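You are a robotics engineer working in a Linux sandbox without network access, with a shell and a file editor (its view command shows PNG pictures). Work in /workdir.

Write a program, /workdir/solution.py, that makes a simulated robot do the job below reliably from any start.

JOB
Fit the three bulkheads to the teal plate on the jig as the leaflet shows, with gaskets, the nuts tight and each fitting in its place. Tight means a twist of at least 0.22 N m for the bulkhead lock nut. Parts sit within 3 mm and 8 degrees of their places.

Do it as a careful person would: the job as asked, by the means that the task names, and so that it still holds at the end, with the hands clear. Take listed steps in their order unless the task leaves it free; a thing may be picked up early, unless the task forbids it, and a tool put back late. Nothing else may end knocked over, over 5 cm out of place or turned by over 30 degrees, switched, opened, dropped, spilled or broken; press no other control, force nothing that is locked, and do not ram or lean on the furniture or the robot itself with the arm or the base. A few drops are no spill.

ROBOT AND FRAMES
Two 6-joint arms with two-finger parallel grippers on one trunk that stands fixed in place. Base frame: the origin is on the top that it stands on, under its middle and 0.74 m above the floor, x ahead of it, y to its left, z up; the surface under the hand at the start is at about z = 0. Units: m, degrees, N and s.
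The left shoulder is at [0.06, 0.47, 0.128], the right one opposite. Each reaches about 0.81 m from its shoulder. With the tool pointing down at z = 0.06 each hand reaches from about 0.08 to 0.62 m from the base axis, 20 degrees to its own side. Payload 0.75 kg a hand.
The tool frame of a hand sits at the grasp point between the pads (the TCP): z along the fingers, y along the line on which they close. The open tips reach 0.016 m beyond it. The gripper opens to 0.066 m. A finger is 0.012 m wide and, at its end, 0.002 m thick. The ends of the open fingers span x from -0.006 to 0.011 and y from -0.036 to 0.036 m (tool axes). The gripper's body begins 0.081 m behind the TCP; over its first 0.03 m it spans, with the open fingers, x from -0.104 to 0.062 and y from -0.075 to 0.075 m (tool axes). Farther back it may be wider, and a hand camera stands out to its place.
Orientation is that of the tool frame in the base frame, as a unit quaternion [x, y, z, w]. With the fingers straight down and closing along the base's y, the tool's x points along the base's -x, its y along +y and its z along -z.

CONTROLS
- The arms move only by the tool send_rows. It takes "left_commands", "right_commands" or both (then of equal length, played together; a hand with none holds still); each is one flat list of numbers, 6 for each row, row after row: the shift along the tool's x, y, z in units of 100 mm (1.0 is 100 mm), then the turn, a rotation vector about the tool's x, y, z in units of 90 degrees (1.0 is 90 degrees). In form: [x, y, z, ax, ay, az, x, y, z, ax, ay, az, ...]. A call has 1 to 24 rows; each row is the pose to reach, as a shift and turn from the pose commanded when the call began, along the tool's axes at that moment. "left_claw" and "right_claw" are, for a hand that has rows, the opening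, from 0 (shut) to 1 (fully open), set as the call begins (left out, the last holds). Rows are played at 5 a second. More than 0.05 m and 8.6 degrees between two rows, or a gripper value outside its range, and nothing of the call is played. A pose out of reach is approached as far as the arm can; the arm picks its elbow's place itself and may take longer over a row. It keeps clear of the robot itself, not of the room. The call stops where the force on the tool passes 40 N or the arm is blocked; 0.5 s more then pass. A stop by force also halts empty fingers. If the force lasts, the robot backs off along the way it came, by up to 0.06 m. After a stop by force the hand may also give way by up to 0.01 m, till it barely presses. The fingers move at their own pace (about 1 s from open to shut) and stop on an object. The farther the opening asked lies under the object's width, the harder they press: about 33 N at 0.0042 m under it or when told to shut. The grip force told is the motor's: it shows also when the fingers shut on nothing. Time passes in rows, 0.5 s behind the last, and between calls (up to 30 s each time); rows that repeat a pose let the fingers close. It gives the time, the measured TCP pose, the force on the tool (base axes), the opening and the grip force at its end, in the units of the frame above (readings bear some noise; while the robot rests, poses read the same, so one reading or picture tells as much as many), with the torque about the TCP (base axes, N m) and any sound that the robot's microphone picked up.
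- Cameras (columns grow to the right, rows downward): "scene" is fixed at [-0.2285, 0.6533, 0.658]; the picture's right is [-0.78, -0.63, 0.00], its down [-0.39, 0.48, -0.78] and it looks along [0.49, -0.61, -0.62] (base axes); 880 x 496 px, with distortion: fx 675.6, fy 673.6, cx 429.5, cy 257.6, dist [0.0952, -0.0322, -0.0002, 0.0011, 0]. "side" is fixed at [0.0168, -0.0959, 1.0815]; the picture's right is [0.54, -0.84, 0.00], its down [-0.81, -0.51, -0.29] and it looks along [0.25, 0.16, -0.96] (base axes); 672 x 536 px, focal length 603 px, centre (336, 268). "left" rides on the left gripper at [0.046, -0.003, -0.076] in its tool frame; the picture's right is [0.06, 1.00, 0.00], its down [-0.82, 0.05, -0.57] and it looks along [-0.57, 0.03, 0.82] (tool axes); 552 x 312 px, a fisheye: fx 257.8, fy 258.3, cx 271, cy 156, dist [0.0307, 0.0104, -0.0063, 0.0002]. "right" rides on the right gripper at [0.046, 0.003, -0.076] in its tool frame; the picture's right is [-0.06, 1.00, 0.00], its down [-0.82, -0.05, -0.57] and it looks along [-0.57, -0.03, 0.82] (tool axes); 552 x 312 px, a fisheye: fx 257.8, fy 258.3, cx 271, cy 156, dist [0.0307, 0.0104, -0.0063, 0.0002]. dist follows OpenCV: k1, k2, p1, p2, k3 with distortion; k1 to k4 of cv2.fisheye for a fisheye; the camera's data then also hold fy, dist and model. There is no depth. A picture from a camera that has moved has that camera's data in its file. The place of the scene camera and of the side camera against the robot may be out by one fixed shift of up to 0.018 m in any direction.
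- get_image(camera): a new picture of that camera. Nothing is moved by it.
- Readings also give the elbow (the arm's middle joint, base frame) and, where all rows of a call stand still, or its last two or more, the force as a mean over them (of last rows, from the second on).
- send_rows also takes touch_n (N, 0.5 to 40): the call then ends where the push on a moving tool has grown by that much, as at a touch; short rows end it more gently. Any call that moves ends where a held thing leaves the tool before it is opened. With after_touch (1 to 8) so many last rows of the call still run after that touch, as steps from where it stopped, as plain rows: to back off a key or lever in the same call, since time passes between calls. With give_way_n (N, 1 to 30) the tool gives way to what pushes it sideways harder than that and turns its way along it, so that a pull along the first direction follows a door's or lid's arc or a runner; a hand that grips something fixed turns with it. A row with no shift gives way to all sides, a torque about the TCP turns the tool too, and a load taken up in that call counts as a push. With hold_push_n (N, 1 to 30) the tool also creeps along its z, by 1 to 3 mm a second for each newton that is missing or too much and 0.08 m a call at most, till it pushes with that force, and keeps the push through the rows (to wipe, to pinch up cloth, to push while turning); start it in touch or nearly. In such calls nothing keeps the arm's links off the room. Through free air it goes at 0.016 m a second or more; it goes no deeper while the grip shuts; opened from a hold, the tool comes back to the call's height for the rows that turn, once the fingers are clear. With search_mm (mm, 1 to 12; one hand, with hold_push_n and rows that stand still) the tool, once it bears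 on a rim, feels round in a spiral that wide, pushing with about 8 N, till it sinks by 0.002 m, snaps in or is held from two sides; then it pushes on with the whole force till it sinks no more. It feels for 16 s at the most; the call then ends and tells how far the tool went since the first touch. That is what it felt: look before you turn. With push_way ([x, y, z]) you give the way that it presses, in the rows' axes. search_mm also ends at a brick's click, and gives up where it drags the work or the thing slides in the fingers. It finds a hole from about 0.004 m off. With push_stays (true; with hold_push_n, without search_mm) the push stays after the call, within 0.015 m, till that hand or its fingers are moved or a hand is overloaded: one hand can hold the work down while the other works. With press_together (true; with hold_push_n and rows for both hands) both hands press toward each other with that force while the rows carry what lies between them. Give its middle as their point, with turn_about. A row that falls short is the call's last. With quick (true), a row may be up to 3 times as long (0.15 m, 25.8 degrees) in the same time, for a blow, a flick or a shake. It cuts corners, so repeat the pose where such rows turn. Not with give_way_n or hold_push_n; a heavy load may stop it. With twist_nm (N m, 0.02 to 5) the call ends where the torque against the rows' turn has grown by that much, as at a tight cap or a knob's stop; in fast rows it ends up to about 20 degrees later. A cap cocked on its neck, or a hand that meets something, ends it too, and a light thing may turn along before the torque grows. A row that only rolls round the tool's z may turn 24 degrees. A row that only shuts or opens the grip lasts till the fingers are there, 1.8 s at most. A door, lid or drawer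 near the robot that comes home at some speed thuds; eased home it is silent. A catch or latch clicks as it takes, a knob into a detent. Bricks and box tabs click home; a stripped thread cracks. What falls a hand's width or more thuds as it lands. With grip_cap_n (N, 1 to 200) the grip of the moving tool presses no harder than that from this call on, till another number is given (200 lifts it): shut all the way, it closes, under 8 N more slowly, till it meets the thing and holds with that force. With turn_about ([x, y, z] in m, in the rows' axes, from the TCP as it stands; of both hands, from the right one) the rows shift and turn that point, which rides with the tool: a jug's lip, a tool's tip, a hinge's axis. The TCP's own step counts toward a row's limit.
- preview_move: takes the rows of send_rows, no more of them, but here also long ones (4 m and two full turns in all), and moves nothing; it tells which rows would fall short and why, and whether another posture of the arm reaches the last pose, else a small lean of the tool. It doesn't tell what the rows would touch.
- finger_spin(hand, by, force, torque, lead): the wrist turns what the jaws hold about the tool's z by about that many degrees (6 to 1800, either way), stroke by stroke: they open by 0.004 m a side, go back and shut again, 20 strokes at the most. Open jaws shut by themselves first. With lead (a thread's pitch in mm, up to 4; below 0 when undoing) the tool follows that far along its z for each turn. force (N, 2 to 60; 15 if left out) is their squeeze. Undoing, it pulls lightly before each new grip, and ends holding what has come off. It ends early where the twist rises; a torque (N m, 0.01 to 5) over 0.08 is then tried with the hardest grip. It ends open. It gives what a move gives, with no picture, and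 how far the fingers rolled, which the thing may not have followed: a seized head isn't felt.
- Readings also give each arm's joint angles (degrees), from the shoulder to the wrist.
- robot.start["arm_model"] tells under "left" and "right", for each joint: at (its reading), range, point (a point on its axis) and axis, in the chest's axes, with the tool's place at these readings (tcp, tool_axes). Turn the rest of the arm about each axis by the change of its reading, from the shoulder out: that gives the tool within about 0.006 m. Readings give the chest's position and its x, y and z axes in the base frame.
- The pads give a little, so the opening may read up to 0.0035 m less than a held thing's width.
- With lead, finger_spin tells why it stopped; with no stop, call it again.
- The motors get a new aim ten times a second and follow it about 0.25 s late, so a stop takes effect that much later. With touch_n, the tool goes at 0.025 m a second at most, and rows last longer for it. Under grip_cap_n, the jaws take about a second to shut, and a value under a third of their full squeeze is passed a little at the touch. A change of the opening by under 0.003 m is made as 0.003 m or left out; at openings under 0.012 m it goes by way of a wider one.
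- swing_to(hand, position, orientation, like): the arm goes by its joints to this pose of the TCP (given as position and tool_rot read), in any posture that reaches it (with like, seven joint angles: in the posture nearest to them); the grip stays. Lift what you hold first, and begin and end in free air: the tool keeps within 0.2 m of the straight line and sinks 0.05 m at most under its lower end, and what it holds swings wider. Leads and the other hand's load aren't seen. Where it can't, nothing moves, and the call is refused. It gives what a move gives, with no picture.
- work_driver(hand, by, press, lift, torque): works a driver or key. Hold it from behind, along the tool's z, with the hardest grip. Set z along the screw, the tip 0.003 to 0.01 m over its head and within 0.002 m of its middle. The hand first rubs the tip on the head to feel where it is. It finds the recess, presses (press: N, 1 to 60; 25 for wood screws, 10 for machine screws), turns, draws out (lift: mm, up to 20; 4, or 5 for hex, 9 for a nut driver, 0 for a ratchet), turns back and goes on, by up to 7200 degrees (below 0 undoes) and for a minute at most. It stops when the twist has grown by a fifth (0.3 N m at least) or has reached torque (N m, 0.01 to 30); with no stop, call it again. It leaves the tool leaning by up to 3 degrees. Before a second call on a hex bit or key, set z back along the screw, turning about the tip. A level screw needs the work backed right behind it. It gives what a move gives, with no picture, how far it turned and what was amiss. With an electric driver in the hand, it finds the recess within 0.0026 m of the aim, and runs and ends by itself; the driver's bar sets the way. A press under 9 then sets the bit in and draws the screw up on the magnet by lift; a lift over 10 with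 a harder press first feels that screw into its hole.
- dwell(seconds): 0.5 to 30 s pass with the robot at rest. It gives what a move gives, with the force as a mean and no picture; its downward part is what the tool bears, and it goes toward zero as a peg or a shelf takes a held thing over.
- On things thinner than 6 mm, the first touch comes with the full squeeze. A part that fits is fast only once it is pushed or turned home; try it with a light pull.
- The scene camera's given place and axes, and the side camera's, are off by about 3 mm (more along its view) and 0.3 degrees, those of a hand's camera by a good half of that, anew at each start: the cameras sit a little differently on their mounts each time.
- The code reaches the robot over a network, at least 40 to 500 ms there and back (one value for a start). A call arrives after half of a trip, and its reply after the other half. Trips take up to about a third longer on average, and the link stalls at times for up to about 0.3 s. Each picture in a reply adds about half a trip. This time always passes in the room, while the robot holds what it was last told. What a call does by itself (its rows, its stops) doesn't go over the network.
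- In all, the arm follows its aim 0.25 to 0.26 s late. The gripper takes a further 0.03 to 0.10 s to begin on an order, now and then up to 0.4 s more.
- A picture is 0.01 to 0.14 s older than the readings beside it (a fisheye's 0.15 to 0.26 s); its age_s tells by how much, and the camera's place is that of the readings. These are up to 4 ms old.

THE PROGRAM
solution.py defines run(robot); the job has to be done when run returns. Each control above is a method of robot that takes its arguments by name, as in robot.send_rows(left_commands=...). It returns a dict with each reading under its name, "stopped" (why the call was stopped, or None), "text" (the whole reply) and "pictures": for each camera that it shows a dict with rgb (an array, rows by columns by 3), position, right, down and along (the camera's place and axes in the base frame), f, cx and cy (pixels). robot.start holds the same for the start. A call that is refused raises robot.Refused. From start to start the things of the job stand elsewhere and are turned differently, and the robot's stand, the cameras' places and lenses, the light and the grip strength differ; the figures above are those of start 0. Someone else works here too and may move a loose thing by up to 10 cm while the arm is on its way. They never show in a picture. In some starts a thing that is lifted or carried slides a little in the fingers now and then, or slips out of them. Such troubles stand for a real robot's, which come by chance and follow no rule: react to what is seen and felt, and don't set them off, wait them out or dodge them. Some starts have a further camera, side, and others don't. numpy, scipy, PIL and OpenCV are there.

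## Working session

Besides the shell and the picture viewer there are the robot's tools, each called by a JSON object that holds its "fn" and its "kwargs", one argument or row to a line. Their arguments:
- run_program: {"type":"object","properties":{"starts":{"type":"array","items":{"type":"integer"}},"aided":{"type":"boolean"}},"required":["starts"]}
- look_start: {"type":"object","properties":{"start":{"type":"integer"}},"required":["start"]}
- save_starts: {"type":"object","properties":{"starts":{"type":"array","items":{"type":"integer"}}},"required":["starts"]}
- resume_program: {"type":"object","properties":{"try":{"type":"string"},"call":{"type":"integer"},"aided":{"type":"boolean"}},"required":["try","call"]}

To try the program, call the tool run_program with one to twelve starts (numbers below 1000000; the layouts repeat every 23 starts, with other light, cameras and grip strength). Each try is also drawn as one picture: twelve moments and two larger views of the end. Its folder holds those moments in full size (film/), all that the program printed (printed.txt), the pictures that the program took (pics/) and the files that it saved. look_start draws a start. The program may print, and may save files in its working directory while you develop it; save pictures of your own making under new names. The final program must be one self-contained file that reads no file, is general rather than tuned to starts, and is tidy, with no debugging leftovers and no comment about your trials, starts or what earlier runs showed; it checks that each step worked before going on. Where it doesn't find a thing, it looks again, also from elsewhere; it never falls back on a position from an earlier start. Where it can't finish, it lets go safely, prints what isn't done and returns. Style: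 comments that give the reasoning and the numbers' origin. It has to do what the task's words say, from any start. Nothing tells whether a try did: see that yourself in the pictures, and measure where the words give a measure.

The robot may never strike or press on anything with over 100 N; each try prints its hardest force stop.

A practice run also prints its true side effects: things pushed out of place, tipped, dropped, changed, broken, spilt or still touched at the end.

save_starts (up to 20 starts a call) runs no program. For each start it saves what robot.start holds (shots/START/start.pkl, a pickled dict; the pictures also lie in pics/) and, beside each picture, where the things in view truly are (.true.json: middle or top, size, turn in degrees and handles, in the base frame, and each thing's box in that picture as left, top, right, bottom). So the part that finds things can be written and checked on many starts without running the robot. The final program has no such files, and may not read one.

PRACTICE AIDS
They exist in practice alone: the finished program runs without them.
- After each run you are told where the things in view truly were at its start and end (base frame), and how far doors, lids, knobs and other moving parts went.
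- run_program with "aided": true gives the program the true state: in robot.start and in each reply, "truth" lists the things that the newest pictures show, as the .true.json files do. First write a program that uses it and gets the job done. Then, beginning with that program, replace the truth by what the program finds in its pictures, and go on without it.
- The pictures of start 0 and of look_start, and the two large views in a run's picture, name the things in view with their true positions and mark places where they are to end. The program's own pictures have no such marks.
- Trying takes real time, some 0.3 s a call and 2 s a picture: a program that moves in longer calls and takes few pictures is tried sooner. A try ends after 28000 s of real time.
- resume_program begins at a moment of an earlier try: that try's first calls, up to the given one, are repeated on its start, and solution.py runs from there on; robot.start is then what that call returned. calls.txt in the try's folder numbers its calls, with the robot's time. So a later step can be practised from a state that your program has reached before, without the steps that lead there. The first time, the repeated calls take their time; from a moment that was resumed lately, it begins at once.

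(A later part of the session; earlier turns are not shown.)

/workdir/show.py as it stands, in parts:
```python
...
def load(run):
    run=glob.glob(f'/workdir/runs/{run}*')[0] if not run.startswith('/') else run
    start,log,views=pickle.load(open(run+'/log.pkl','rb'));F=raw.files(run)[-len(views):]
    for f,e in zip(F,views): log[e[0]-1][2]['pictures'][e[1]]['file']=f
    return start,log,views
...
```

```bash
cd /workdir && cat src/c_view.py src/x15.py src/x_dev.py mk.py ed.py
```

```text
# ---------------------------------------------------------------- pictures

# The silhouette of one finger, from its back over the tip to its far edge (tool frame, y from
# the pad), and further points that take in the knuckle. Triangulated from the hand cameras.
FINGER = np.array([[21.5, 24, -43], [9.15, 0.3, 16.45], [-0.45, -0.4, 14.7], [-22.9, 5.5, -50.7]]) * MM
KNUCKLE = np.array([[-20, 6, -66], [10, 90, -72], [33, 90, -49], [32, 20, -48], [22.5, 20, -34]]) * MM
TIPS = np.array([3, 0, 15.5]) * MM  # the middle between the fingertips
EDGE = np.dtype([("own", float, 3), ("pixel", float, 2), ("normal", float, 2), ("inside", int), ("outside", int)])


def camera_pose(picture):
    turn = Rotation.from_matrix(np.c_[picture["right"], picture["down"], picture["along"]])
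    return pose(picture["position"], turn.as_rotvec())


def sample(image, pixels, how=cv2.INTER_LINEAR):
    pixels = pixels.astype(np.float32)
    return cv2.remap(image, pixels[..., 0], pixels[..., 1], how, borderMode=cv2.BORDER_REPLICATE)


def step_weights(edges):
    """Weights on the log colours that make the expected step across each edge count 1.

    Where the hue changes, brightness counts little: shadows change that as well. Dark things are
    the exception, since their sides mirror the hue of what is round them."""
    step = LOG_COLOUR[edges["outside"]] - LOG_COLOUR[edges["inside"]]
    grey = step.mean(1, keepdims=True)
    weights = step - grey * np.where((norm(step - grey) > 0.3) & (edges["inside"] != COLOUR["black"]), 0.9, 0)[:, None]
    return weights / (weights * step).sum(1, keepdims=True)


def agreement(misfit, edges):
    """The share of an outline that is borne out; a misfit of 0.8 pixels counts half."""
    return (0.5 ** ((misfit / 0.8) ** 2)).sum() / max(len(edges), 15)


def faint(edges):
    """White on the table: by the light it is the brighter or the darker of the two."""
    return (edges["inside"] == COLOUR["white"]) & (edges["outside"] == COLOUR["table"])


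class View:
    """A picture of a hand's fisheye camera. T is the camera's pose, q the arm's reading."""

    def __init__(self, picture, arm, q, mount):
        self.arm, self.q, self.gap, self.T, self.colours = arm, q, arm.gap, mount, None
        self.focal = np.array([picture["f"], picture["fy"]])
        self.middle, self.bend = np.array([picture["cx"], picture["cy"]]), picture["dist"]
        # Blur mixes light, not pixel values, so edges lie true only in linear light.
        self.light = cv2.GaussianBlur((picture["rgb"].astype(np.float32) / 255) ** 2.2, (0, 0), 0.6)
        self.logs = np.log(255 * self.light ** (1 / 2.2) + 8)
        rows, columns = np.indices(self.light.shape[:2])
        free = (np.hypot(columns - self.middle[0], rows - self.middle[1]) < 1.09 * self.focal[0]).astype(np.uint8)
        for corners in self.fingers(np.vstack([FINGER[1:], KNUCKLE])):
            border = np.linspace(corners, np.roll(corners, -1, 0), 8, axis=1).reshape(-1, 3)
            cv2.fillPoly(free, [self.project(border).round().astype(np.int32)], 0)
        self.free = cv2.erode(free, np.ones((7, 7), np.uint8), borderValue=0) > 0

    def fingers(self, points):
        return [(points + self.gap / 2 * Y) * [1, side, 1] for side in (1, -1)]

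    @property
    def eye(self):
        return self.T[:3, 3]

    def stretch(self, angle):
        return 1 + np.polyval([*self.bend[::-1], 0], angle * angle)

    def project(self, points):
        seen = (np.asarray(points) - self.eye) @ self.T[:3, :3]
        angle = np.minimum(np.arctan2(norm(seen[..., :2]), seen[..., 2]), 1.5)
        return unit(seen[..., :2]) * (angle * self.stretch(angle))[..., None] * self.focal + self.middle

    def rays(self, pixels):
        off = (np.atleast_2d(pixels) - self.middle) / self.focal
        angle = norm(off)
        for _ in range(5):
            angle = norm(off) / self.stretch(angle)
        return np.c_[unit(off) * np.sin(angle)[:, None], np.cos(angle)] @ self.T[:3, :3].T

    def at_height(self, pixels, z):
        rays = self.rays(pixels)
        return self.eye + rays * ((z - self.eye[2]) / np.minimum(rays[:, 2:], -1e-3))

    def pixels(self, part, length):
        """How long a length looks at the part, within what is worth searching."""
        return np.clip(length * self.focal[0] / norm(part.centre() - self.eye), 5, 24)

    def shows(self, pixels):
        column, row = np.clip(np.round(pixels), 0, np.array(self.free.shape[::-1]) - 1).astype(int).T
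        return self.free[row, column]

    def outline(self, part, others=()):
        """The part's visible edges between two colours; the normals point off the part."""
        own_eye = apply(inverse(part.T), self.eye)
        own, ways = (np.vstack(column) for column in zip(*[solid.edges(own_eye) for solid in part.solids]))
        points = apply(part.T, own)
        keep = self.shows(self.project(points))
        own, points, ways = own[keep], points[keep], ways[keep] @ part.T[:3, :3].T
        rays = unit(points - self.eye)
        across = unit(np.cross(rays, ways))
        # Two rays graze the edge, and two more make sure that no other edge is within 1.6 pixels.
        fan = rays + np.array([-1.6, -0.05, 0.05, 1.6])[:, None, None] / self.focal[0] * across
        parts = [part] + [other for other in others if other is not part]
        depth, colour, who = (a.reshape(4, -1) for a in cast(parts, self.eye, unit(fan.reshape(-1, 3))))
        first = depth[1] < depth[2]
        keep = ((colour[0] == colour[1]) & (colour[1] != colour[2]) & (colour[2] == colour[3]) & ~MURKY[colour[1:3]].all(0)
                & (abs(depth[1:3].min(0) - norm(points - self.eye)) < 3 * MM) & (np.where(first, who[1], who[2]) == 0))
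        edges = np.zeros(len(own), EDGE)
        edges["own"], edges["pixel"] = own, self.project(points)
        edges["normal"] = self.normals(points, ways, across * np.where(first, 1, -1)[:, None])
        edges["inside"], edges["outside"] = np.where(first, colour[1:3], colour[2:0:-1])
        return edges[keep]

    def normals(self, points, ways, outward):
        pixels = self.project(points)
        normals = unit(self.project(points + 1e-4 * ways) - pixels)[:, ::-1] * [1, -1]
        return normals * np.sign(((self.project(points + 1e-4 * outward) - pixels) * normals).sum(1))[:, None]

    def best_shift(self, edges, reach):
        """The shift in the picture that lays the edges best on colour steps, and how well (0 to 1)."""
        edges = edges[::len(edges) // 120 + 1]
        steps = np.arange(-reach, reach + 1, 1.5)
        shifts = np.stack(np.meshgrid(steps, steps), -1).reshape(-1, 2)
        out, inn = (sample(self.logs, (edges["pixel"] + side * edges["normal"])[:, None] + shifts) for side in (1.7, -1.7))
        strength = ((out - inn) * step_weights(edges)[:, None]).sum(2)
        strength[faint(edges)] = abs(strength[faint(edges)])
        scores = np.clip(strength / 0.6, -0.3, 1).mean(0)
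        return shifts[scores.argmax()], scores.max()

    def match(self, edges, reach):
        """Moves each edge along its normal to the nearest step of its kind; drops those with none."""
        if not len(edges):
            return edges
        offsets = np.arange(-reach - 2, reach + 2.01, 0.5)
        line = edges["pixel"][:, None] + edges["normal"][:, None] * offsets[:, None]
        light, logs = sample(self.light, line, cv2.INTER_CUBIC), sample(self.logs, line)
        strength = ((logs[:, 8:] - logs[:, :-8]) * step_weights(edges)[:, None]).sum(2)
        strength[faint(edges)] = abs(strength[faint(edges)])
        offsets, each = offsets[4:-4], np.arange(len(edges))
        best = np.argmax(np.minimum(strength, 1) * (1 - 0.4 * (offsets / reach) ** 2) + 0.05 * strength, 1)
        # Near that step the edge is where the light changes fastest, to a part of a pixel.
        level = (light * unit(light[each, best + 8] - light[each, best])[:, None]).sum(2)
        slope = level[:, 6:-2] - level[:, 2:-6]
        peak = np.argmax(np.where(abs(np.arange(len(offsets)) - best[:, None]) <= 3, slope, -9), 1).clip(1, len(offsets) - 2)
        before, top, after = (slope[each, peak + k] for k in (-1, 0, 1))
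        offset = offsets[peak] + 0.25 * (before - after) / np.minimum(before - 2 * top + after, -1e-6)
        found = edges.copy()
        found["pixel"] += found["normal"] * offset[:, None]
        return found[(strength[each, best] > 0.2) & (top >= np.maximum(before, after))]

    def misfit(self, points, found):
        """Pixels from the found edges to their points, and how that changes as a point shifts."""
        def along_normal(moved):
            return ((self.project(moved) - found["pixel"]) * found["normal"]).sum(-1)

        misfit = along_normal(points)
        return misfit, ((along_normal(points + 1e-5 * np.eye(3)[:, None]) - misfit) / 1e-5).T

    def rate(self, part, others):
        edges = self.outline(part, others)
        found = self.match(edges, 2)
        return agreement(self.misfit(apply(part.T, found["own"]), found)[0], edges)

    def finger_edges(self):
        """The outline of the open fingers; T has to be the camera's pose in the tool frame."""
        pieces = []
        for side, corners in zip((1, -1), self.fingers(FINGER)):
            for a, b, span in zip(corners, corners[1:], ((0.3, 0.95, 14), (0.3, 0.7, 3), (0.06, 0.6, 14))):
                edges = np.zeros(span[2], EDGE)
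                edges["own"] = a + np.linspace(*span)[:, None] * (b - a)
                edges["pixel"], edges["inside"] = self.project(edges["own"]), COLOUR["black"]
                way = unit(self.project(edges["own"] + 1e-4 * (b - a)) - edges["pixel"])
                edges["normal"] = way[:, ::-1] * [-side, side]
                pieces.append(edges)
        return np.concatenate(pieces)


def fit(view, parts, others, doubt, reaches, shifts=None):
    """Lays the parts' outlines on the picture's edges by robust least squares.

    The unknowns are a twist of the camera, a twist of each part, and by how many pixels each
    outline looks too wide. doubt is the covariance of the twists. The parts and the view are
    moved; the twists are returned with their new covariance. Each part's score becomes the
    share of its outline that is borne out."""
    camera, starts, count = view.T, [part.T for part in parts], len(doubt)
    prior = block_diag(np.linalg.inv(doubt), np.eye(len(parts)) / 0.2 ** 2)
    unknown = np.zeros(len(prior))
    for reach in reaches:
        outlines = [view.outline(part, others) for part in parts]
        for edges, shift in zip(outlines, shifts or []):
            edges["pixel"] += shift
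        matches = [view.match(edges, reach) for edges in outlines]
        for round_ in range(3):
            normal, gradient = prior.copy(), prior @ unknown
            for k, (part, found) in enumerate(zip(parts, matches)):
                points = apply(part.T, found["own"])
                misfit, slope = view.misfit(points, found)
                misfit += unknown[count + k]
                J = np.zeros((len(found), len(unknown)))
                J[:, :6] = -np.c_[slope, np.cross(points - view.eye, slope)]
                J[:, 6 * k + 6:6 * k + 12] = np.c_[slope, np.cross(points - part.T[:3, 3], slope)]
                J[:, count + k] = 1
                # Neighbouring points err alike, so an outline counts as 60 points of half a pixel at most.
                weight = min(1, 60 / max(len(found), 1)) / 0.5 ** 2 / np.where(faint(found), 4, 1)
                if round_ or not shifts:
                    weight = weight / (1 + (3 * misfit / reach) ** 2)
                normal += J.T @ (J * weight[:, None])
                gradient += J.T @ (weight * misfit)
                part.score = agreement(misfit, outlines[k])
            unknown -= np.linalg.solve(normal, gradient)
            view.T = nudge(camera, unknown[:6])
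            for k, part in enumerate(parts):
                part.T = nudge(starts[k], unknown[6 * k + 6:6 * k + 12])
        shifts = None
    return unknown[:count], np.linalg.inv(normal)[:count, :count]
RAD=dict(bulkhead=25,plate=15,nut=14,barb=10,pipe=10,valve=10,gasket=15)
def tip_in(job,arm,seat,off,tilt=10,shift=2.5,draw=2.5):
    kind=arm.held.kind;G=pose(off)@job.over(arm,seat,ENTRY[kind])@arm.hold;H=inverse(arm.hold);tool=G@H
    if kind=='bulkhead': ways=[apply(pose(turn=(30+60*k)*DEG*Z),X)@G[:3,:3].T for k in range(6)];d=max(ways,key=lambda d:d@tool[:3,0])
    elif kind=='plate': d=G[:3,1]
    else: d=unit(tool[:3,1]*[1,1,0])
    sg=1 if kind in('bulkhead',)+FITTINGS else -1;r=RAD[kind]*MM;pivot=G[:3,3]+r*d
    def at(t,s,depth): return pose(pivot+sg*s*MM*d-depth*MM*Z,t*DEG*np.cross(Z,d))@pose(-pivot)@G@H
    dip=r*np.sin(tilt*DEG)/MM
    arm.go(at(tilt,-shift,-4),.005);arm.settle(at(tilt,-shift,-4),apply(inverse(tool),pivot),.7*MM)
    path=[at(tilt,-shift,z) for z in np.linspace(-3,dip,4)]+[at(tilt,s,dip+1) for s in np.linspace(-shift,draw,6)]
    arm.follow([arm.angles(T) for T in path])
    note('nested',twist_between(G,arm.tool()@arm.hold)/np.repeat([MM,DEG],3),arm.reply[arm.name+'_contact_force'])
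    path=[at(tilt*(1-u),draw*(1-.6*u),dip+1+u) for u in np.linspace(.2,1,5)]
    arm.follow([arm.angles(T) for T in path])
    note('level',twist_between(G,arm.tool()@arm.hold)/np.repeat([MM,DEG],3),arm.reply[arm.name+'_contact_force'])
    return arm.press(job.over(arm,seat,SEATED[kind]),5)
def spiral(job,arm,seat,off):
    kind=arm.held.kind;T=pose(off)@job.over(arm,seat,SEATED[kind]);arm.settle(pose(off)@job.over(arm,seat,ENTRY[kind]+4),arm.hold[:3,3])
    left=arm.press(T,0);note('touch',left*1e3)
    if left>(ENTRY[kind]-SEATED[kind]-(3.5 if kind not in FITTINGS else 8))*MM:
        for R in(2,3.5):
            B=raised(T,left-2.5*MM);arm.follow([arm.angles(pose(R*MM*np.array([np.cos(a),np.sin(a),0]))@B) for a in np.linspace(0,2.25*np.pi,14)])
            now=(arm.tool()-T)[2,3];note('round',now*1e3,arm.reply[arm.name+'_contact_force'])
            if now<left-1.8*MM: break
    return arm.press(job.over(arm,seat,SEATED[kind]),5)
def builtin(job,arm,seat,off):
    kind=arm.held.kind;T=pose(off)@job.over(arm,seat,SEATED[kind]);arm.settle(pose(off)@job.over(arm,seat,ENTRY[kind]+4),arm.hold[:3,3])
    left=arm.press(T,0);note('touch',left*1e3)
    r=job.robot.send_rows(**{arm.name+'_commands':[0]*12},hold_push_n=6,search_mm=4,push_way=list(-arm.tool()[2,:3]));arm.absorb(r,True)
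    note('text',' | '.join(l for l in r['text'].split('\n') if not l.startswith(('left_','right_','chest','t:')) and 'joints allow' not in l)[:230],str(r['stopped']))
    return (arm.tool()-T)[2,3]
def body(job):
    kind,k=DEV['label'];seat=pose([STATIONS[k]*MM,0,SEATED[kind]*MM],-90*DEG*Z*(kind=='valve'))
    while True:
        arm=next((a for a in job.arms if a.held),None)
        if not arm:
            try: job.fetch(kind,seat)
            except Lost as e: job.look_for([kind],e.part.centre())
            continue
        plan=job.planner.for_held(arm,job.scene.jig.T@seat)
        if plan.seats: break
        job.set_down(arm,plan.goal)
    seat=inverse(job.scene.jig.T)@plan.goal
    for m in METHODS:
        for o in OFFSETS:
            job.line_up(arm,seat);t=arm.tool();off=(t[:3,0]*o[0]+t[:3,1]*o[1])*MM*[1,1,0];was=arm.hold
            try: left=m(job,arm,seat,off)
            except Stopped: left=.099
            job.scene.in_hand(job.scene.photo(arm));tw=twist_between(was,arm.hold)
            note('RESULT',m.__name__,str(o),left*1e3,tw/np.repeat([MM,DEG],3),tr(DEV['views'][-1],kind))
            arm.go(job.over(arm,seat,ENTRY[kind]+25),.01)
            if not arm.aim_known: arm.anchor()
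METHODS=[tip_in,spiral,builtin];OFFSETS=[(1.8,0),(-1.8,0),(0,1.8),(0,-1.8)]
def run(robot): dev_run(robot,body)


# ================================================================ development hooks
import pickle, traceback, gzip
np.set_printoptions(precision=1, suppress=True, linewidth=200)
DEV = dict(log=[], views=[], job=None, quiet=True)
def heading_of(T): return f"h{np.arctan2(T[0,1]*-1,T[1,1])/DEG:.0f}/l{np.arccos(np.clip(-T[2,2],-1,1))/DEG:.0f}"
def fmt(a):
    if isinstance(a,(float,np.floating)): return f"{a:.2f}"
    if isinstance(a,(np.ndarray,list)):
        a=np.asarray(a,float); return '['+' '.join(f"{x:.3f}" if len(a)==3 and abs(a).max()<.7 and abs(a).max()>.05 and abs(a[2])<.2 else f"{x:.1f}" for x in a)+']'
    return str(a)
def note(*a):
    line=f"#{len(DEV['log'])+DEV.get('base',0)} p{len(DEV['views'])-1} "+' '.join(fmt(x) for x in a)
    open('notes.txt','a').write(line+'\n')
    if not DEV['quiet']: print(line)
class Recorder:
    def __init__(s, robot): s.robot=robot; s.start=robot.start; s.Refused=robot.Refused
    def __getattr__(s, name):
        def call(**k):
            try: r=getattr(s.robot,name)(**k)
            except s.robot.Refused as e:
                DEV['log'].append((name,k,str(e))); raise
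            DEV['log'].append((name,k,{**r,'pictures':{h:{a:b for a,b in p.items() if a!='rgb'} for h,p in r.get('pictures',{}).items()}}))
            if r.get('stopped'): note('STOP',name,r['stopped'])
            return r
        return call
import types
def flush():
    v=DEV.pop('last',None)
    if v: DEV['views'][-1].snap=(v.T.copy(),[(p.kind,p.T.copy(),p.score) for p in DEV['job'].scene.everything()])
_photo=Scene.photo
def photo(self, arm):
    flush();v=_photo(self,arm); DEV['last']=v; DEV['views'].append(types.SimpleNamespace(call=len(DEV['log']),arm=arm,q=v.q,gap=v.gap)); return v
Scene.photo=photo
_play=Arm.play
def play(self,*a,**k): flush(); return _play(self,*a,**k)
Arm.play=play
def dump(robot):
    flush()
    pickle.dump((robot.start,DEV['log'],[(v.call,v.arm.name,v.q,v.gap,getattr(v,'snap',None),v.arm.mount) for v in DEV['views']]),open('log.pkl','wb'))
ARM_STATE=('errors','extra_lag','q','gap','aim','aim_known','mount','given_mount','hold','grip_gap')
def checkpoint(job,label):
    P=lambda p:p and {k:v for k,v in vars(p).items() if k in('kind','T','score','distance','seat','perched','tight')}
    S=job.scene
    st=dict(arms=[{**{k:getattr(a,k) for k in ARM_STATE},'held':P(a.held),'parked':a in job.parked} for a in job.arms],jig=P(S.jig),loose=[P(p) for p in S.loose],built=[P(p) for p in S.built],
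            leaflet=S.leaflet,votes=S.votes.astype(np.uint8),doubt=S.doubt,ridge=job.planner.ridge,label=label,pictures={h:p for h,p in job.robot.start['pictures'].items() if h in('left','right')})
    pickle.dump(st,open(f'ck{len(DEV["log"])+DEV.get("base",0)}.pkl','wb'))
_fit_part=Job.fit_part
def fit_part(self,*a):
    checkpoint(self,a);note('==',*a);return _fit_part(self,*a)
Job.fit_part=fit_part
CHECKPOINT=None
def dev_run(robot, body):
    robot=Recorder(robot)
    if CHECKPOINT:
        import base64
        st=pickle.loads(gzip.decompress(base64.b64decode(CHECKPOINT[1])));DEV['base']=CHECKPOINT[0]
        robot.start={**st['readings'],**robot.start,'pictures':st['pictures']}
    DEV['job']=job=Job(robot);DEV['label']=None
    if CHECKPOINT:
        def P(d):
            if d: p=Part(d['kind'],d['T']);vars(p).update(d);return p
        for a,d in zip(job.arms,st['arms']):
            for k in ARM_STATE: setattr(a,k,d.get(k,0))
            a.held=P(d['held'])
            if d['parked']: job.parked.add(a)
        S=job.scene;S.jig=P(st['jig']);S.loose=[P(d) for d in st['loose']];S.built=[P(d) for d in st['built']]
        S.jig.solids=S.jig.solids+[Solid('black',18,18.1,hexagon(46,x)) for x in STATIONS[:min(3,len(S.built))]]
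        S.leaflet,S.votes,S.doubt,job.planner.ridge,DEV['label']=st['leaflet'],st['votes'].astype(float),st['doubt'],st['ridge'],st['label']
    try: body(job)
    except Exception: print(traceback.format_exc()[-500:]);open('notes.txt','a').write(traceback.format_exc())
    checkpoint(job,None);dump(robot)
def tr(view,name='gasket',full=False):
    r=DEV['log'][view.call-1][2];c=view.arm.tool()[:3,3]
    t=[t for t in r.get('truth',[]) if NAMES.get(t['name'])==name]
    t=min(t,key=lambda t:norm(np.array(t['centre'])-c)) if t else None
    return t and (str(t) if full else f"{name} {t['centre']} tilt {t.get('tilt')} yaw {t.get('turn',t.get('yaw'))}")
NAMES={'bulkhead plate':'plate','small bulkhead':'bulkhead','bulkhead gasket':'gasket','drain valve':'valve','overflow pipe':'pipe','return barb':'barb','bulkhead lock nut':'nut'}
# mk.py xN [RUN CALL] : builds solution.py, with the state saved at that call of that run
import sys,glob,pickle,gzip,base64
code=''.join(open(f).read() for f in sorted(glob.glob('src/[a-h]_*.py')))+open('src/x_dev.py').read()+open(f'src/{sys.argv[1]}.py').read()
if sys.argv[2:]:
    run=glob.glob(f'runs/{sys.argv[2]}*')[0];st=pickle.load(open(f'{run}/ck{sys.argv[3]}.pkl','rb'))
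    st['readings']={k:v for k,v in pickle.load(open(run+'/log.pkl','rb'))[0].items() if k.startswith(('left_','right_'))}
    code+=f"\nCHECKPOINT=({sys.argv[3]},{base64.b64encode(gzip.compress(pickle.dumps(st)))!r})\n";print(run,st['label'])
open('solution.py','w').write(code);compile(code,'s','exec')
def sub(f,*pairs):
    p='/workdir/src/'+f if not f.startswith('/') else f;s=open(p).read()
    for a,b in zip(pairs[::2],pairs[1::2]):
        assert s.count(a)==1,(s.count(a),a[:80]);s=s.replace(a,b)
    open(p,'w').write(s)
def between(f,a,b,new):
    p='/workdir/src/'+f;s=open(p).read();i=s.index(a);j=s.index(b,i+1) if b else len(s);open(p,'w').write(s[:i]+new+s[j:])
```

```bash
cd /workdir && cat > t30.py <<'E'
import sys,glob,re,collections
st=collections.defaultdict(list)
for d in sorted(glob.glob(f'runs/{sys.argv[1]}*'),key=lambda s:int(s.split('start')[-1])):
    kind=None;seq=[]
    for l in list(open(d+'/notes.txt'))+['# p == end 0']:
        w=l.split()
        if len(w)<3: continue
        if w[2]=='==':
            if seq: st[kind].append(d.split('start')[-1]+':'+','.join(seq))
            kind=w[3];seq=[]
        elif w[2]=='inserted': seq.append(f'{float(w[3]):.0f}')
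        elif w[2]=='felt': seq.append(f'f{float(w[3]):.0f}')
for k,v in st.items(): print(k,' '.join(v))
E
python t30.py 028; cat n.py; ls runs | tail -5
```

```text
bulkhead 0:4,4,3,2 0:1 0:5,4,6,1 2:0 2:1 2:1 3:6,4,5,6,5,6,4,6,6,7,6,6,6,6,6,0 3:2 3:3,2 4:0 4:-0 4:1 5:4,0 5:-0 5:1 6:6,4,1 6:1,7,1 6:-0 7:2 7:10,6,11,6,5,5,-1 7:3,2 9:-0 9:0 9:-0 10:-0 10:-1 10:-0 11:-0 11:1 11:5,3,1 13:2 13:-1 13:0
plate 0:0 2:1 3:20,20,20,20,20,21,0 4:1 5:0 6:0 9:-1 10:-0 11:0 13:1
nut 0:8 0:7 0:6 2:5 2:6 2:9 3:9 3:7 3:11,10 4:6 4:6 4:9 5:9 5:7 5:7 6:6 6:11,6 6:6 9:9,4 9:6 9:6 10:6 10:6 10:6 11:6 11:6 11:11,6 13:4 13:6 13:6
barb 0:0 2:14,14,13,13,15,13,12,14,1 3:0 4:-1 5:14,-3 6:-0 9:-0 10:15,16,0 11:9 13:-0
pipe 0:1 2:1 3:1 4:0 5:0 6:1 9:-0 10:1 11:4 13:0
valve 0:0 2:0 3:1 4:27,-1,-1 5:1,1,1,1,1,1,1,1,1,1,1,1,1 6:1 9:-0 10:17,16,17,0 11:19,2 13:1,1,0
# n.py RUN [pattern] : notes, with runs of strokes, tighten and press folded
import sys,glob,re
for d in sorted(glob.glob(f'/workdir/runs/{sys.argv[1]}*')):
    out=[];last=None
    for l in open(d+'/notes.txt'):
        l=l.rstrip();w=l.split(' ')
        k=w[2] if len(w)>2 and l[0]=='#' else None
        if k=='STOP' and 'torque grew' in l: out[-1]+=' (T)';continue
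        if k in('stroke','tighten','press'):
            v={'stroke':lambda:f'{float(w[3]):.0f}:{w[4]}','tighten':lambda:w[3],'press':lambda:f'{w[3]}:{w[6]}'}[k]()
            if last==k: out[-1]+=' '+v
            else: out.append(f'{w[0]} {w[1]} {k} {v}')
        elif k=='calibrated' and '-v' not in sys.argv: continue
        else: out.append(l)
        last=k
    print(d);print('\n'.join(o[:170] for o in out if len(sys.argv)<3 or sys.argv[2]=='-v' or re.search(sys.argv[2],o)))
028_start6
028_start7
028_start8
028_start9
029_start3
```

```bash
cd /workdir && grep -E "text|RESULT|touch|nested|level" runs/029_start3/notes.txt | cut -c1-330 | grep -v spiral | sed -n '1,12p;20,60p'
```

```text
#69 p4 nested [0.3 -0.1 -0.6 -9.2 -5.4 -0.1] [4.0 -10.5 -2.3]
#70 p4 level [0.0 0.3 -5.9 -0.2 -0.0 0.1] [-0.3 2.7 -3.4]
#72 p5 RESULT tip_in (1.8, 0) 0.15 [1.1 0.1 -6.6 -0.4 -9.8 0.3] bulkhead [0.208, 0.086, 0.034] tilt 0 yaw -30.0
#119 p9 nested [-0.6 1.3 2.0 -9.1 -5.3 0.0] [-1.8 6.0 -1.9]
#120 p9 level [-0.4 2.3 -0.2 0.1 -0.1 -0.1] [-1.4 5.2 5.7]
#124 p10 RESULT tip_in (-1.8, 0) 5.85 [0.6 -0.2 -1.2 0.0 1.0 -0.4] bulkhead [0.208, 0.085, 0.034] tilt 0 yaw -31.0
#142 p12 nested [-1.3 0.2 -1.0 -9.1 -5.3 0.1] [-0.7 -0.7 -2.7]
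#143 p12 level [-0.8 0.3 -6.0 -0.2 -0.1 -0.1] [-1.3 1.5 -1.9]
#145 p13 RESULT tip_in (0, 1.8) 0.07 [2.9 -0.8 -6.1 0.2 -1.8 -0.1] bulkhead [0.208, 0.085, 0.034] tilt 0 yaw -30.0
#153 p15 nested [0.6 -0.5 2.2 -9.4 -5.5 0.1] [0.1 1.6 -0.8]
#154 p15 level [1.6 1.0 -5.6 -0.0 -0.6 -0.1] [-0.3 5.8 -2.8]
#156 p16 RESULT tip_in (0, -1.8) 0.43 [3.6 0.3 -4.1 -0.1 9.7 -0.1] bulkhead [0.207, 0.085, 0.035] tilt 1 yaw -30.0
#348 p40 touch 0.36
#349 p40 text the left tool went since the first touch: [-0.0011, 0.0008, 0.0005] None
#350 p41 RESULT builtin (-1.8, 0) 0.80 [4.2 0.2 -4.2 0.2 12.6 0.5] bulkhead [0.207, 0.085, 0.034] tilt 1 yaw -30.0
#368 p44 touch 7.46
#369 p44 text the left tool went since the first touch: [-0.0005, 0.001, -0.0045] | stopped in row 2 (left hand): it sank and bears again, or is held from two sides; the commanded pose is now the measured one stopped in row 2 (left hand): it sank and bears again, or is held from two sides; the commanded pose is now the measured 
#370 p45 RESULT builtin (0, 1.8) 2.95 [0.4 0.1 -4.5 0.3 2.6 -0.4] bulkhead [0.208, 0.084, 0.034] tilt 0 yaw -30.0
#388 p48 touch 3.29
#389 p48 text the left tool went since the first touch: [0.0008, -0.0017, -0.003] | stopped in row 2 (left hand): it sank and bears again, or is held from two sides; the commanded pose is now the measured one stopped in row 2 (left hand): it sank and bears again, or is held from two sides; the commanded pose is now the measured 
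#390 p49 RESULT builtin (0, -1.8) 0.17 [5.5 -0.1 -5.1 -0.0 0.2 0.0] bulkhead [0.208, 0.084, 0.034] tilt 0 yaw -30.0
```

```bash
cd /workdir && cat > t31.py <<'E'
import sys,glob,re,pickle,numpy as np
NAMES={'bulkhead plate':'plate','small bulkhead':'bulkhead','bulkhead gasket':'gasket','drain valve':'valve','overflow pipe':'pipe','return barb':'barb','bulkhead lock nut':'nut'}
for d in sorted(glob.glob(f'runs/{sys.argv[1]}*'),key=lambda s:int(s.split('start')[-1])):
    log=pickle.load(open(d+'/log.pkl','rb'))[1];pushed=None
    for l in open(d+'/notes.txt'):
        w=l.split()
        if len(w)<3: continue
        if w[2]=='==': kind,k=w[3],int(w[4])
        if w[2]=='pushed': pushed=w[3]
        if w[2]=='at' and kind==sys.argv[2]:
            r=log[int(w[0][1:])-1][2];y=.085*(1-k)
            t=[t for t in r.get('truth',[]) if NAMES.get(t['name'])==kind];t=min(t,key=lambda t:np.hypot(t['centre'][1]-y,t['centre'][0]-.208)) if t else None
            sc=[float(x) for x in l[l.index('[')+1:l.index(']')].split()]
            ok=t and abs(t['centre'][2]-float(sys.argv[3]))<.0025 and abs(t['centre'][1]-y)<.01
            if not ok or sc[0]<float(sys.argv[4]) or max(sc[1:])>sc[0]+1: print(d.split('start')[-1],w[0],w[1],k,pushed,sc[:5],'OK' if ok else (t and (t['centre'],t.get('tilt'))))
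E
python t31.py 028 gasket .028 4 | head -70
```

```text
0 #243 p53 0 -1.36 [4.0, 6.0, 5.6, 0.0, 0.0] ([0.208, 0.136, 0.028], 0)
0 #245 p54 0 -1.36 [3.3, 0.0, 0.0, 0.0, 0.0] ([0.208, 0.136, 0.028], 0)
0 #278 p60 1 -1.20 [4.3, 4.8, 5.1, 0.0, 0.0] ([0.207, 0.051, 0.028], 0)
0 #322 p66 2 0.22 [3.3, 0.0, 0.0, 0.0, 0.0] ([0.209, -0.036, 0.028], 0)
2 #276 p57 2 0.13 [3.5, 4.0, 4.2, 0.0, 0.0] OK
3 #500 p99 0 -0.75 [3.3, 4.0, 4.4, 4.0, 0.0] OK
3 #547 p106 1 18.70 [0.0, 6.9, 7.4, 7.8, 7.2] ([0.208, 0.0, 0.046], 21)
3 #550 p107 1 18.70 [0.0, 3.6, 8.0, 7.3, 7.4] ([0.208, 0.0, 0.046], 21)
3 #569 p109 1 -0.68 [3.0, 3.3, 3.6, 0.0, 0.0] OK
4 #163 p43 0 0.20 [4.1, 3.8, 4.5, 0.0, 0.0] ([0.208, -0.015, 0.03], 0)
4 #195 p49 1 18.21 [0.0, 7.6, 8.0, 7.9, 6.9] ([0.208, -0.015, 0.03], 0)
4 #197 p50 1 18.21 [0.0, 4.4, 7.8, 8.3, 6.2] ([0.208, -0.015, 0.03], 0)
4 #214 p52 1 -0.91 [3.3, 0.0, 0.0, 0.0, 0.0] ([0.208, -0.015, 0.03], 0)
4 #248 p58 2 -0.42 [2.3, 3.0, 0.0, 0.0, 0.0] ([0.208, -0.1, 0.028], 0)
4 #252 p59 2 -0.42 [5.2, 5.1, 0.0, 0.0, 0.0] ([0.208, -0.1, 0.028], 0)
5 #173 p44 0 0.56 [2.8, 3.8, 4.1, 3.9, 0.0] ([0.208, 0.135, 0.028], 0)
5 #175 p45 0 0.56 [3.1, 0.0, 0.0, 0.0, 0.0] ([0.208, 0.135, 0.028], 0)
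5 #217 p52 1 -1.31 [2.6, 3.2, 0.0, 0.0, 0.0] ([0.208, 0.049, 0.028], 0)
5 #220 p53 1 -1.31 [2.8, 2.9, 2.7, 0.0, 0.0] ([0.208, 0.049, 0.028], 0)
5 #348 p102 1 0.68 [4.8, 4.1, 5.2, 4.3, 0.0] ([0.208, 0.049, 0.028], 0)
5 #429 p126 2 -0.94 [2.2, 0.0, 0.0, 0.0, 0.0] ([0.208, -0.035, 0.028], 0)
5 #432 p127 2 -0.94 [4.3, 3.5, 0.0, 0.0, 0.0] ([0.208, -0.035, 0.028], 0)
6 #632 p190 0 -1.38 [3.4, 0.0, 0.0, 0.0, 0.0] ([0.208, -0.016, 0.028], 0)
6 #678 p196 1 0.46 [3.7, 4.6, 4.4, 0.0, 0.0] ([0.208, -0.016, 0.028], 0)
6 #681 p197 1 0.46 [4.9, 0.0, 0.0, 0.0, 0.0] ([0.208, -0.016, 0.028], 0)
6 #718 p203 2 0.11 [4.8, 4.0, 0.0, 0.0, 0.0] ([0.209, -0.101, 0.028], 0)
7 #479 p89 0 -0.42 [2.7, 2.5, 0.0, 0.0, 0.0] ([0.207, -0.066, 0.028], 0)
7 #482 p90 0 -0.42 [2.8, 0.0, 0.0, 0.0, 0.0] ([0.207, -0.066, 0.028], 0)
9 #161 p41 0 -1.37 [3.2, 0.0, 0.0, 0.0, 0.0] ([0.207, 0.135, 0.028], 0)
9 #164 p42 0 -1.37 [4.6, 4.6, 4.9, 4.8, 0.0] ([0.207, 0.135, 0.028], 0)
9 #212 p49 1 -1.10 [4.9, 4.9, 0.0, 0.0, 0.0] ([0.208, 0.051, 0.028], 0)
9 #252 p56 2 -0.04 [3.9, 0.0, 0.0, 0.0, 0.0] ([0.207, -0.035, 0.028], 0)
10 #163 p41 0 -0.43 [3.6, 0.0, 0.0, 0.0, 0.0] ([0.207, 0.035, 0.028], 0)
10 #196 p47 1 19.44 [0.0, 0.0, 5.9, 0.0, 0.0] ([0.207, 0.035, 0.028], 0)
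10 #198 p48 1 19.44 [0.0, 3.5, 6.9, 6.6, 5.0] ([0.207, 0.035, 0.028], 0)
10 #213 p50 1 18.76 [0.0, 7.3, 7.7, 0.0, 7.9] ([0.207, 0.035, 0.028], 0)
10 #215 p51 1 18.76 [0.0, 3.0, 8.4, 7.5, 8.3] ([0.207, 0.035, 0.028], 0)
10 #231 p53 1 18.50 [0.0, 7.4, 7.6, 0.0, 7.9] ([0.207, 0.035, 0.028], 0)
10 #233 p54 1 18.50 [0.0, 3.8, 7.9, 8.1, 6.0] ([0.207, 0.035, 0.028], 0)
10 #264 p56 1 18.44 [0.0, 7.6, 7.7, 0.0, 3.8] ([0.207, 0.035, 0.028], 0)
10 #266 p57 1 18.44 [0.0, 2.8, 7.7, 7.3, 7.3] ([0.207, 0.035, 0.028], 0)
10 #281 p59 1 18.38 [0.0, 7.7, 7.9, 0.0, 8.3] ([0.207, 0.035, 0.028], 0)
10 #283 p60 1 18.38 [0.0, 3.6, 8.3, 7.8, 7.5] ([0.207, 0.035, 0.028], 0)
10 #299 p62 1 18.52 [0.0, 7.8, 8.2, 0.0, 0.0] ([0.207, 0.035, 0.028], 0)
10 #301 p63 1 18.52 [0.0, 4.2, 8.0, 7.8, 8.2] ([0.207, 0.035, 0.028], 0)
10 #327 p65 1 18.42 [0.0, 7.5, 7.6, 0.0, 8.2] ([0.207, 0.035, 0.028], 0)
10 #329 p66 1 18.42 [0.0, 4.1, 7.7, 7.8, 7.2] ([0.207, 0.035, 0.028], 0)
10 #347 p68 1 18.17 [0.0, 7.5, 7.6, 7.9, 2.9] ([0.207, 0.035, 0.028], 0)
10 #349 p69 1 18.17 [0.0, 0.0, 7.6, 8.2, 5.6] ([0.207, 0.035, 0.028], 0)
10 #367 p71 1 -0.95 [4.2, 4.8, 4.1, 0.0, 0.0] ([0.207, 0.035, 0.028], 0)
10 #410 p78 2 -0.07 [1.2, 0.0, 0.0, 0.0, 0.0] ([0.208, -0.051, 0.028], 0)
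10 #413 p79 2 -0.07 [4.1, 0.0, 0.0, 0.0, 0.0] ([0.208, -0.051, 0.028], 0)
11 #205 p48 0 -1.16 [5.0, 3.5, 3.6, 0.0, 0.0] ([0.208, 0.135, 0.028], 0)
11 #244 p54 1 -1.05 [2.9, 3.9, 0.0, 0.0, 0.0] ([0.208, 0.05, 0.028], 0)
11 #246 p55 1 -1.05 [2.6, 4.5, 4.2, 0.0, 0.0] ([0.208, 0.05, 0.028], 0)
11 #267 p59 1 -0.50 [4.6, 0.0, 0.0, 0.0, 0.0] ([0.208, 0.05, 0.028], 0)
11 #316 p65 2 -0.24 [2.7, 4.1, 4.3, 0.0, 0.0] ([0.209, -0.036, 0.028], 0)
11 #319 p66 2 -0.24 [3.6, 3.5, 4.4, 0.0, 0.0] ([0.209, -0.036, 0.028], 0)
13 #220 p60 0 -0.82 [5.1, 4.8, 0.0, 0.0, 0.0] ([0.207, 0.136, 0.028], 0)
13 #261 p66 1 0.32 [5.1, 4.4, 4.7, 0.0, 0.0] ([0.209, 0.049, 0.029], 0)
13 #308 p74 2 -0.23 [4.0, 3.8, 0.0, 0.0, 0.0] ([0.208, -0.035, 0.028], 0)
```

```bash
cd /workdir && python n.py 028_start8 | tail -32 | cut -c1-220; cat ck.py; python - <<'E'
import pickle
s,log,_=pickle.load(open('/workdir/runs/028_start8/log.pkl','rb'))
n=0
for i,(nm,k,r) in enumerate(log):
    if isinstance(r,str): print(i,nm,r[:300])
    elif r.get('stopped') and 'body' in r['stopped']:
        print(i,r['stopped'][:200],r['left_position'],r['left_tool_rot'],r['left_joint angles'],r['left_finger_gap']);n+=1
        if n>2: break
E
```

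```text
/workdir/runs/028_start8
#44 p17 seen [] 15
#44 p17 == bulkhead 0
#44 p17 take bulkhead left True 2.00 [0.087 0.331 0.000] h-63/l0 [0.207 0.087 0.018] h-74/l0
#49 p18 closely ('bulkhead', np.float64(0.94)) [-1.3 0.2 0.1]
#51 p19 closely ('bulkhead', np.float64(0.89)) [-0.324 0.221 0.039]
#54 p19 TROUBLE the left arm was stopped
#54 p19 take bulkhead left True 2.00 [0.086 0.331 0.000] h-63/l0 [0.207 0.087 0.018] h-74/l0
#58 p20 closely ('bulkhead', np.float64(0.96)) [0.147 0.185 0.027]
#60 p21 closely ('bulkhead', np.float64(0.86)) [-0.331 0.051 0.030]
#61 p21 TROUBLE the left arm was stopped
#61 p21 take bulkhead left True 2.00 [0.086 0.331 0.000] h-63/l1 [0.207 0.087 0.018] h-74/l0
#65 p22 closely ('bulkhead', np.float64(0.96)) [-0.025 -0.087 0.022]
#67 p23 closely ('bulkhead', np.float64(0.89)) [0.142 0.211 0.029]
#68 p23 TROUBLE the left arm was stopped
#68 p23 take bulkhead left True 2.00 [0.086 0.332 0.000] h-62/l1 [0.207 0.087 0.018] h-74/l0
#72 p24 closely ('bulkhead', np.float64(0.94)) [-0.264 -0.234 0.011]
#74 p25 closely ('bulkhead', np.float64(0.86)) [-0.059 0.403 0.016]
#75 p25 TROUBLE the left arm was stopped
#75 p25 FAILED the left arm was stopped
from dev import *
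exec(source())
def note(*a): pass
def restore(run,call,start=None):
    run=glob.glob(f'runs/{run}*')[0];st=pickle.load(open(f'{run}/ck{call}.pkl','rb'))
    s=pickle.load(open('shots/1/start.pkl','rb'));job=Job(types.SimpleNamespace(start=s))
    def P(d):
        if d: p=Part(d['kind'],d['T']);vars(p).update(d);return p
    for a,d in zip(job.arms,st['arms']):
        for k,v in d.items():
            if k not in('held','parked'): setattr(a,k,v)
        a.held=P(d['held'])
    S=job.scene;S.jig=P(st['jig']);S.loose=[P(d) for d in st['loose']];S.built=[P(d) for d in st['built']]
    S.leaflet,S.votes,S.doubt,job.planner.ridge=st['leaflet'],st['votes'].astype(float),st['doubt'],st['ridge']
    return job
```

```bash
cd /workdir && python - <<'E'
import pickle
s,log,_=pickle.load(open('/workdir/runs/028_start8/log.pkl','rb'))
for i in (51,52,53,60):
    nm,k,r=log[i]
    print(i,nm,r['left_position'],r['left_joint angles'],r['stopped'],' | '.join(l for l in r['text'].split('\n') if not l.startswith(('left_','right_','chest','t:')))[:400])
E
cat > t32.py <<'E'
import glob,pickle,json,numpy as np
for d in sorted(glob.glob('shots/*'),key=lambda s:int(s.split('/')[1])):
    th={}
    for f in glob.glob(d+'/pics/*.true.json'):
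        j=json.load(open(f));j=j if isinstance(j,list) else j.get('things',j)
        for t in j: th[(t['name'],tuple(t.get('centre',t.get('top'))))]=t
    out=[(n,c,round(np.hypot(c[0]-.06,abs(c[1])-.47),3),round(np.hypot(c[0],c[1]),3)) for (n,c) in th if np.hypot(c[0]-.06,abs(c[1])-.47)<.19 or np.hypot(c[0],c[1])<.15]
    if out: print(d,out)
E
python t32.py | cut -c1-400
```

```text
51 send_rows [0.086, 0.3239, 0.0615] [80.1, -33.0, 0.0, 153.1, -0.2, 59.2, 21.6] None left joints allow a turn about the tool's z of: [50.0, -20.0]
52 send_rows [0.0858, 0.3236, 0.0617] [80.2, -33.0, 0.0, 153.1, -0.2, 59.2, 21.7] None left joints allow a turn about the tool's z of: [50.0, -20.0]
53 send_rows [0.0838, 0.3221, 0.0419] [81.5, -29.8, 0.0, 155.8, -0.5, 52.7, 23.2] None left hand out of reach, approached as far as the arm can: row 3 (row 3: the arm would meet the robot's body; short by 0.005 m and 0.0 degrees) | left joints allow a turn about the tool's z of: [40.0, 0.0]
60 send_rows [0.0854, 0.3256, 0.0455] [80.7, -31.7, 0.0, 156.2, -0.7, 53.8, 22.7] None left hand out of reach, approached as far as the arm can: row 3 (row 3: the arm would meet the robot's body; short by 0.009 m and 0.0 degrees) | left joints allow a turn about the tool's z of: [30.0, 0.0]
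shots/0 [('small bulkhead', (0.01, 0.125, 0.016), np.float64(0.349), np.float64(0.125)), ('small bulkhead', (0.098, 0.31, 0.016), np.float64(0.164), np.float64(0.325)), ('bulkhead lock nut', (0.096, 0.011, 0.008), np.float64(0.46), np.float64(0.097))]
shots/1 [('small bulkhead', (0.044, 0.118, 0.016), np.float64(0.352), np.float64(0.126)), ('overflow pipe', (0.132, -0.359, 0.048), np.float64(0.132), np.float64(0.382)), ('bulkhead lock nut', (0.09, -0.104, 0.008), np.float64(0.367), np.float64(0.138))]
shots/2 [('small bulkhead', (0.156, 0.309, 0.016), np.float64(0.187), np.float64(0.346))]
shots/3 [('small bulkhead', (0.15, 0.357, 0.016), np.float64(0.144), np.float64(0.387)), ('small bulkhead', (0.08, 0.087, 0.016), np.float64(0.384), np.float64(0.118)), ('drain valve', (0.071, -0.336, 0.044), np.float64(0.134), np.float64(0.343))]
shots/4 [('small bulkhead', (0.064, -0.1, 0.016), np.float64(0.37), np.float64(0.119)), ('small bulkhead', (0.049, 0.281, 0.016), np.float64(0.189), np.float64(0.285)), ('drain valve', (0.052, -0.283, 0.044), np.float64(0.187), np.float64(0.288)), ('return barb', (0.206, -0.412, 0.037), np.float64(0.157), np.float64(0.461))]
shots/5 [('small bulkhead', (0.108, 0.086, 0.016), np.float64(0.387), np.float64(0.138)), ('drain valve', (0.093, -0.062, 0.044), np.float64(0.409), np.float64(0.112)), ('bulkhead lock nut', (0.02, -0.311, 0.008), np.float64(0.164), np.float64(0.312))]
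shots/6 [('small bulkhead', (0.096, 0.033, 0.016), np.float64(0.438), np.float64(0.102))]
shots/8 [('small bulkhead', (0.09, 0.33, 0.016), np.float64(0.143), np.float64(0.342)), ('bulkhead lock nut', (0.01, -0.113, 0.008), np.float64(0.36), np.float64(0.113))]
shots/9 [('small bulkhead', (0.021, 0.133, 0.016), np.float64(0.339), np.float64(0.135)), ('small bulkhead', (0.059, 0.301, 0.016), np.float64(0.169), np.float64(0.307))]
shots/10 [('small bulkhead', (0.108, 0.299, 0.016), np.float64(0.178), np.float64(0.318)), ('return barb', (0.036, -0.312, 0.037), np.float64(0.16), np.float64(0.314))]
shots/11 [('small bulkhead', (0.208, 0.365, 0.016), np.float64(0.181), np.float64(0.42)), ('bulkhead lock nut', (0.025, -0.116, 0.008), np.float64(0.356), np.float64(0.119))]
shots/12 [('small bulkhead', (0.045, 0.141, 0.016), np.float64(0.329), np.float64(0.148)), ('return barb', (0.183, -0.367, 0.037), np.float64(0.16), np.float64(0.41)), ('bulkhead lock nut', (0.154, -0.613, 0.008), np.float64(0.171), np.float64(0.632))]
shots/13 [('small bulkhead', (-0.002, 0.139, 0.016), np.float64(0.337), np.float64(0.139)), ('bulkhead lock nut', (0.116, -0.298, 0.008), np.float64(0.181), np.float64(0.32)), ('bulkhead lock nut', (0.213, -0.441, 0.008), np.float64(0.156), np.float64(0.49)), ('bulkhead lock nut', (0.007, -0.131, 0.008), np.float64(0.343), np.float64(0.131))]
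shots/14 [('bulkhead lock nut', (0.124, 0.034, 0.008), np.float64(0.441), np.float64(0.129))]
shots/15 [('bulkhead lock nut', (0.157, -0.347, 0.008), np.float64(0.157), np.float64(0.381))]
shots/16 [('small bulkhead', (0.115, 0.087, 0.016), np.float64(0.387), np.float64(0.144)), ('small bulkhead', (0.083, 0.306, 0.016), np.float64(0.166), np.float64(0.317)), ('return barb', (0.196, -0.408, 0.037), np.float64(0.149), np.float64(0.453)), ('bulkhead lock nut', (0.134, -0.015, 0.008), np.float64(0.461), np.float64(0.135))]
shots/17 [('small bulkhead', (0.143, 0.324, 0.016), np.float64(0.168), np.float64(0.354)), ('bulkhead lock nut', (0.145, -0.349, 0.008), np.float64(0.148), np.float64(0.378))]
shots/18 [('small bulkhead', (0.058, 0.085, 0.016), np.float64(0.385), np.float64(0.103)), ('overflow pipe', (0.067, -0.086, 0.048), np.float64(0.384), np.float64(0.109)), ('bulkhead lock nut', (0.2, -0.453, 0.008), np.float64(0.141), np.float64(0.495))]
shots/19 [('small bulkhead', (0.213, 0.399, 0.016), np.float64(0.169), np.float64(0.452)), ('return barb', (0.137, 0.01, 0.037), np.float64(0.466), np.float64(0.137)), ('bulkhead lock nut', (0.058, -0.079, 0.008), np.float64(0.391), np.float64(0.098)), ('bulkhead lock nut', (0.056, -0.317, 0.008), np.float64(0.153), np.float64(0.322))]
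shots/20 [('small bulkhead', (0.096, -0.06, 0.016), np.float64(0.412), np.float64(0.113)), ('small bulkhead', (0.174, 0.33, 0.016), np.float64(0.181), np.float64(0.373)), ('bulkhead lock nut', (0.186, -0.534, 0.008), np.float64(0.141), np.float64(0.565))]
shots/21 [('small bulkhead', (0.052, 0.099, 0.016), np.float64(0.371), np.float64(0.112)), ('small bulkhead', (0.06, 0.337, 0.016), np.float64(0.133), np.float64(0.342))]
shots/22 [('small bulkhead', (0.186, 0.38, 0.016), np.float64(0.155), np.float64(0.423)), ('overflow pipe', (0.088, 0.001, 0.048), np.float64(0.47), np.float64(0.088)), ('bulkhead lock nut', (0.072, -0.319, 0.008), np.float64(0.151), np.float64(0.327))]
shots/23 [('small bulkhead', (0.01, 0.125, 0.016), np.float64(0.349), np.float64(0.125)), ('small bulkhead', (0.098, 0.31, 0.016), np.float64(0.164), np.float64(0.325)), ('bulkhead lock nut', (0.096, 0.011, 0.008), np.float64(0.46), np.float64(0.097))]
shots/24 [('small bulkhead', (0.044, 0.118, 0.016), np.float64(0.352), np.float64(0.126)), ('overflow pipe', (0.132, -0.359, 0.048), np.float64(0.132), np.float64(0.382)), ('bulkhead lock nut', (0.09, -0.104, 0.008), np.float64(0.367), np.float64(0.138))]
shots/25 [('small bulkhead', (0.156, 0.309, 0.016), np.float64(0.187), np.float64(0.346))]
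shots/26 [('small bulkhead', (0.15, 0.357, 0.016), np.float64(0.144), np.float64(0.387)), ('small bulkhead', (0.08, 0.087, 0.016), np.float64(0.384), np.float64(0.118)), ('drain valve', (0.071, -0.336, 0.044), np.float64(0.134), np.float64(0.343))]
shots/27 [('small bulkhead', (0.064, -0.1, 0.016), np.float64(0.37), np.float64(0.119)), ('small bulkhead', (0.049, 0.281, 0.016), np.float64(0.189), np.float64(0.285)), ('drain valve', (0.053, -0.283, 0.044), np.float64(0.187), np.float64(0.288)), ('return barb', (0.206, -0.412, 0.037), np.float64(0.157), np.float64(0.461))]
shots/28 [('small bulkhead', (0.108, 0.086, 0.016), np.float64(0.387), np.float64(0.138)), ('drain valve', (0.093, -0.062, 0.044), np.float64(0.409), np.float64(0.112)), ('bulkhead lock nut', (0.02, -0.311, 0.008), np.float64(0.164), np.float64(0.312))]
shots/29 [('small bulkhead', (0.096, 0.033, 0.016), np.float64(0.438), np.float64(0.102))]
shots/31 [('small bulkhead', (0.09, 0.33, 0.016), np.float64(0.143), np.float64(0.342)), ('bulkhead lock nut', (0.01, -0.113, 0.008), np.float64(0.36), np.float64(0.113))]
shots/32 [('small bulkhead', (0.021, 0.133, 0.016), np.float64(0.339), np.float64(0.135)), ('small bulkhead', (0.059, 0.301, 0.016), np.float64(0.169), np.float64(0.307))]
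shots/33 [('small bulkhead', (0.108, 0.299, 0.016), np.float64(0.178), np.float64(0.318)), ('return barb', (0.036, -0.312, 0.037), np.float64(0.16), np.float64(0.314))]
shots/34 [('small bulkhead', (0.208, 0.365, 0.016), np.float64(0.181), np.float64(0.42)), ('bulkhead lock nut', (0.025, -0.116, 0.008), np.float64(0.356), np.float64(0.119))]
shots/35 [('small bulkhead', (0.045, 0.141, 0.016), np.float64(0.329), np.float64(0.148)), ('return barb', (0.183, -0.367, 0.037), np.float64(0.16), np.float64(0.41)), ('bulkhead lock nut', (0.154, -0.613, 0.008), np.float64(0.171), np.float64(0.632))]
shots/36 [('small bulkhead', (-0.002, 0.139, 0.016), np.float64(0.337), np.float64(0.139)), ('bulkhead lock nut', (0.116, -0.298, 0.008), np.float64(0.181), np.float64(0.32)), ('bulkhead lock nut', (0.213, -0.441, 0.008), np.float64(0.156), np.float64(0.49)), ('bulkhead lock nut', (0.007, -0.131, 0.008), np.float64(0.343), np.float64(0.131))]
shots/37 [('bulkhead lock nut', (0.124, 0.034, 0.008), np.float64(0.441), np.float64(0.129))]
shots/38 [('bulkhead lock nut', (0.157, -0.347, 0.008), np.float64(0.157), np.float64(0.381))]
shots/39 [('small bulkhead', (0.115, 0.087, 0.016), np.float64(0.387), np.float64(0.144)), ('small bulkhead', (0.083, 0.306, 0.016), np.float64(0.166), np.float64(0.317)), ('return barb', (0.196, -0.408, 0.037), np.float64(0.149), np.float64(0.453)), ('bulkhead lock nut', (0.134, -0.015, 0.008), np.float64(0.461), np.float64(0.135))]
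```

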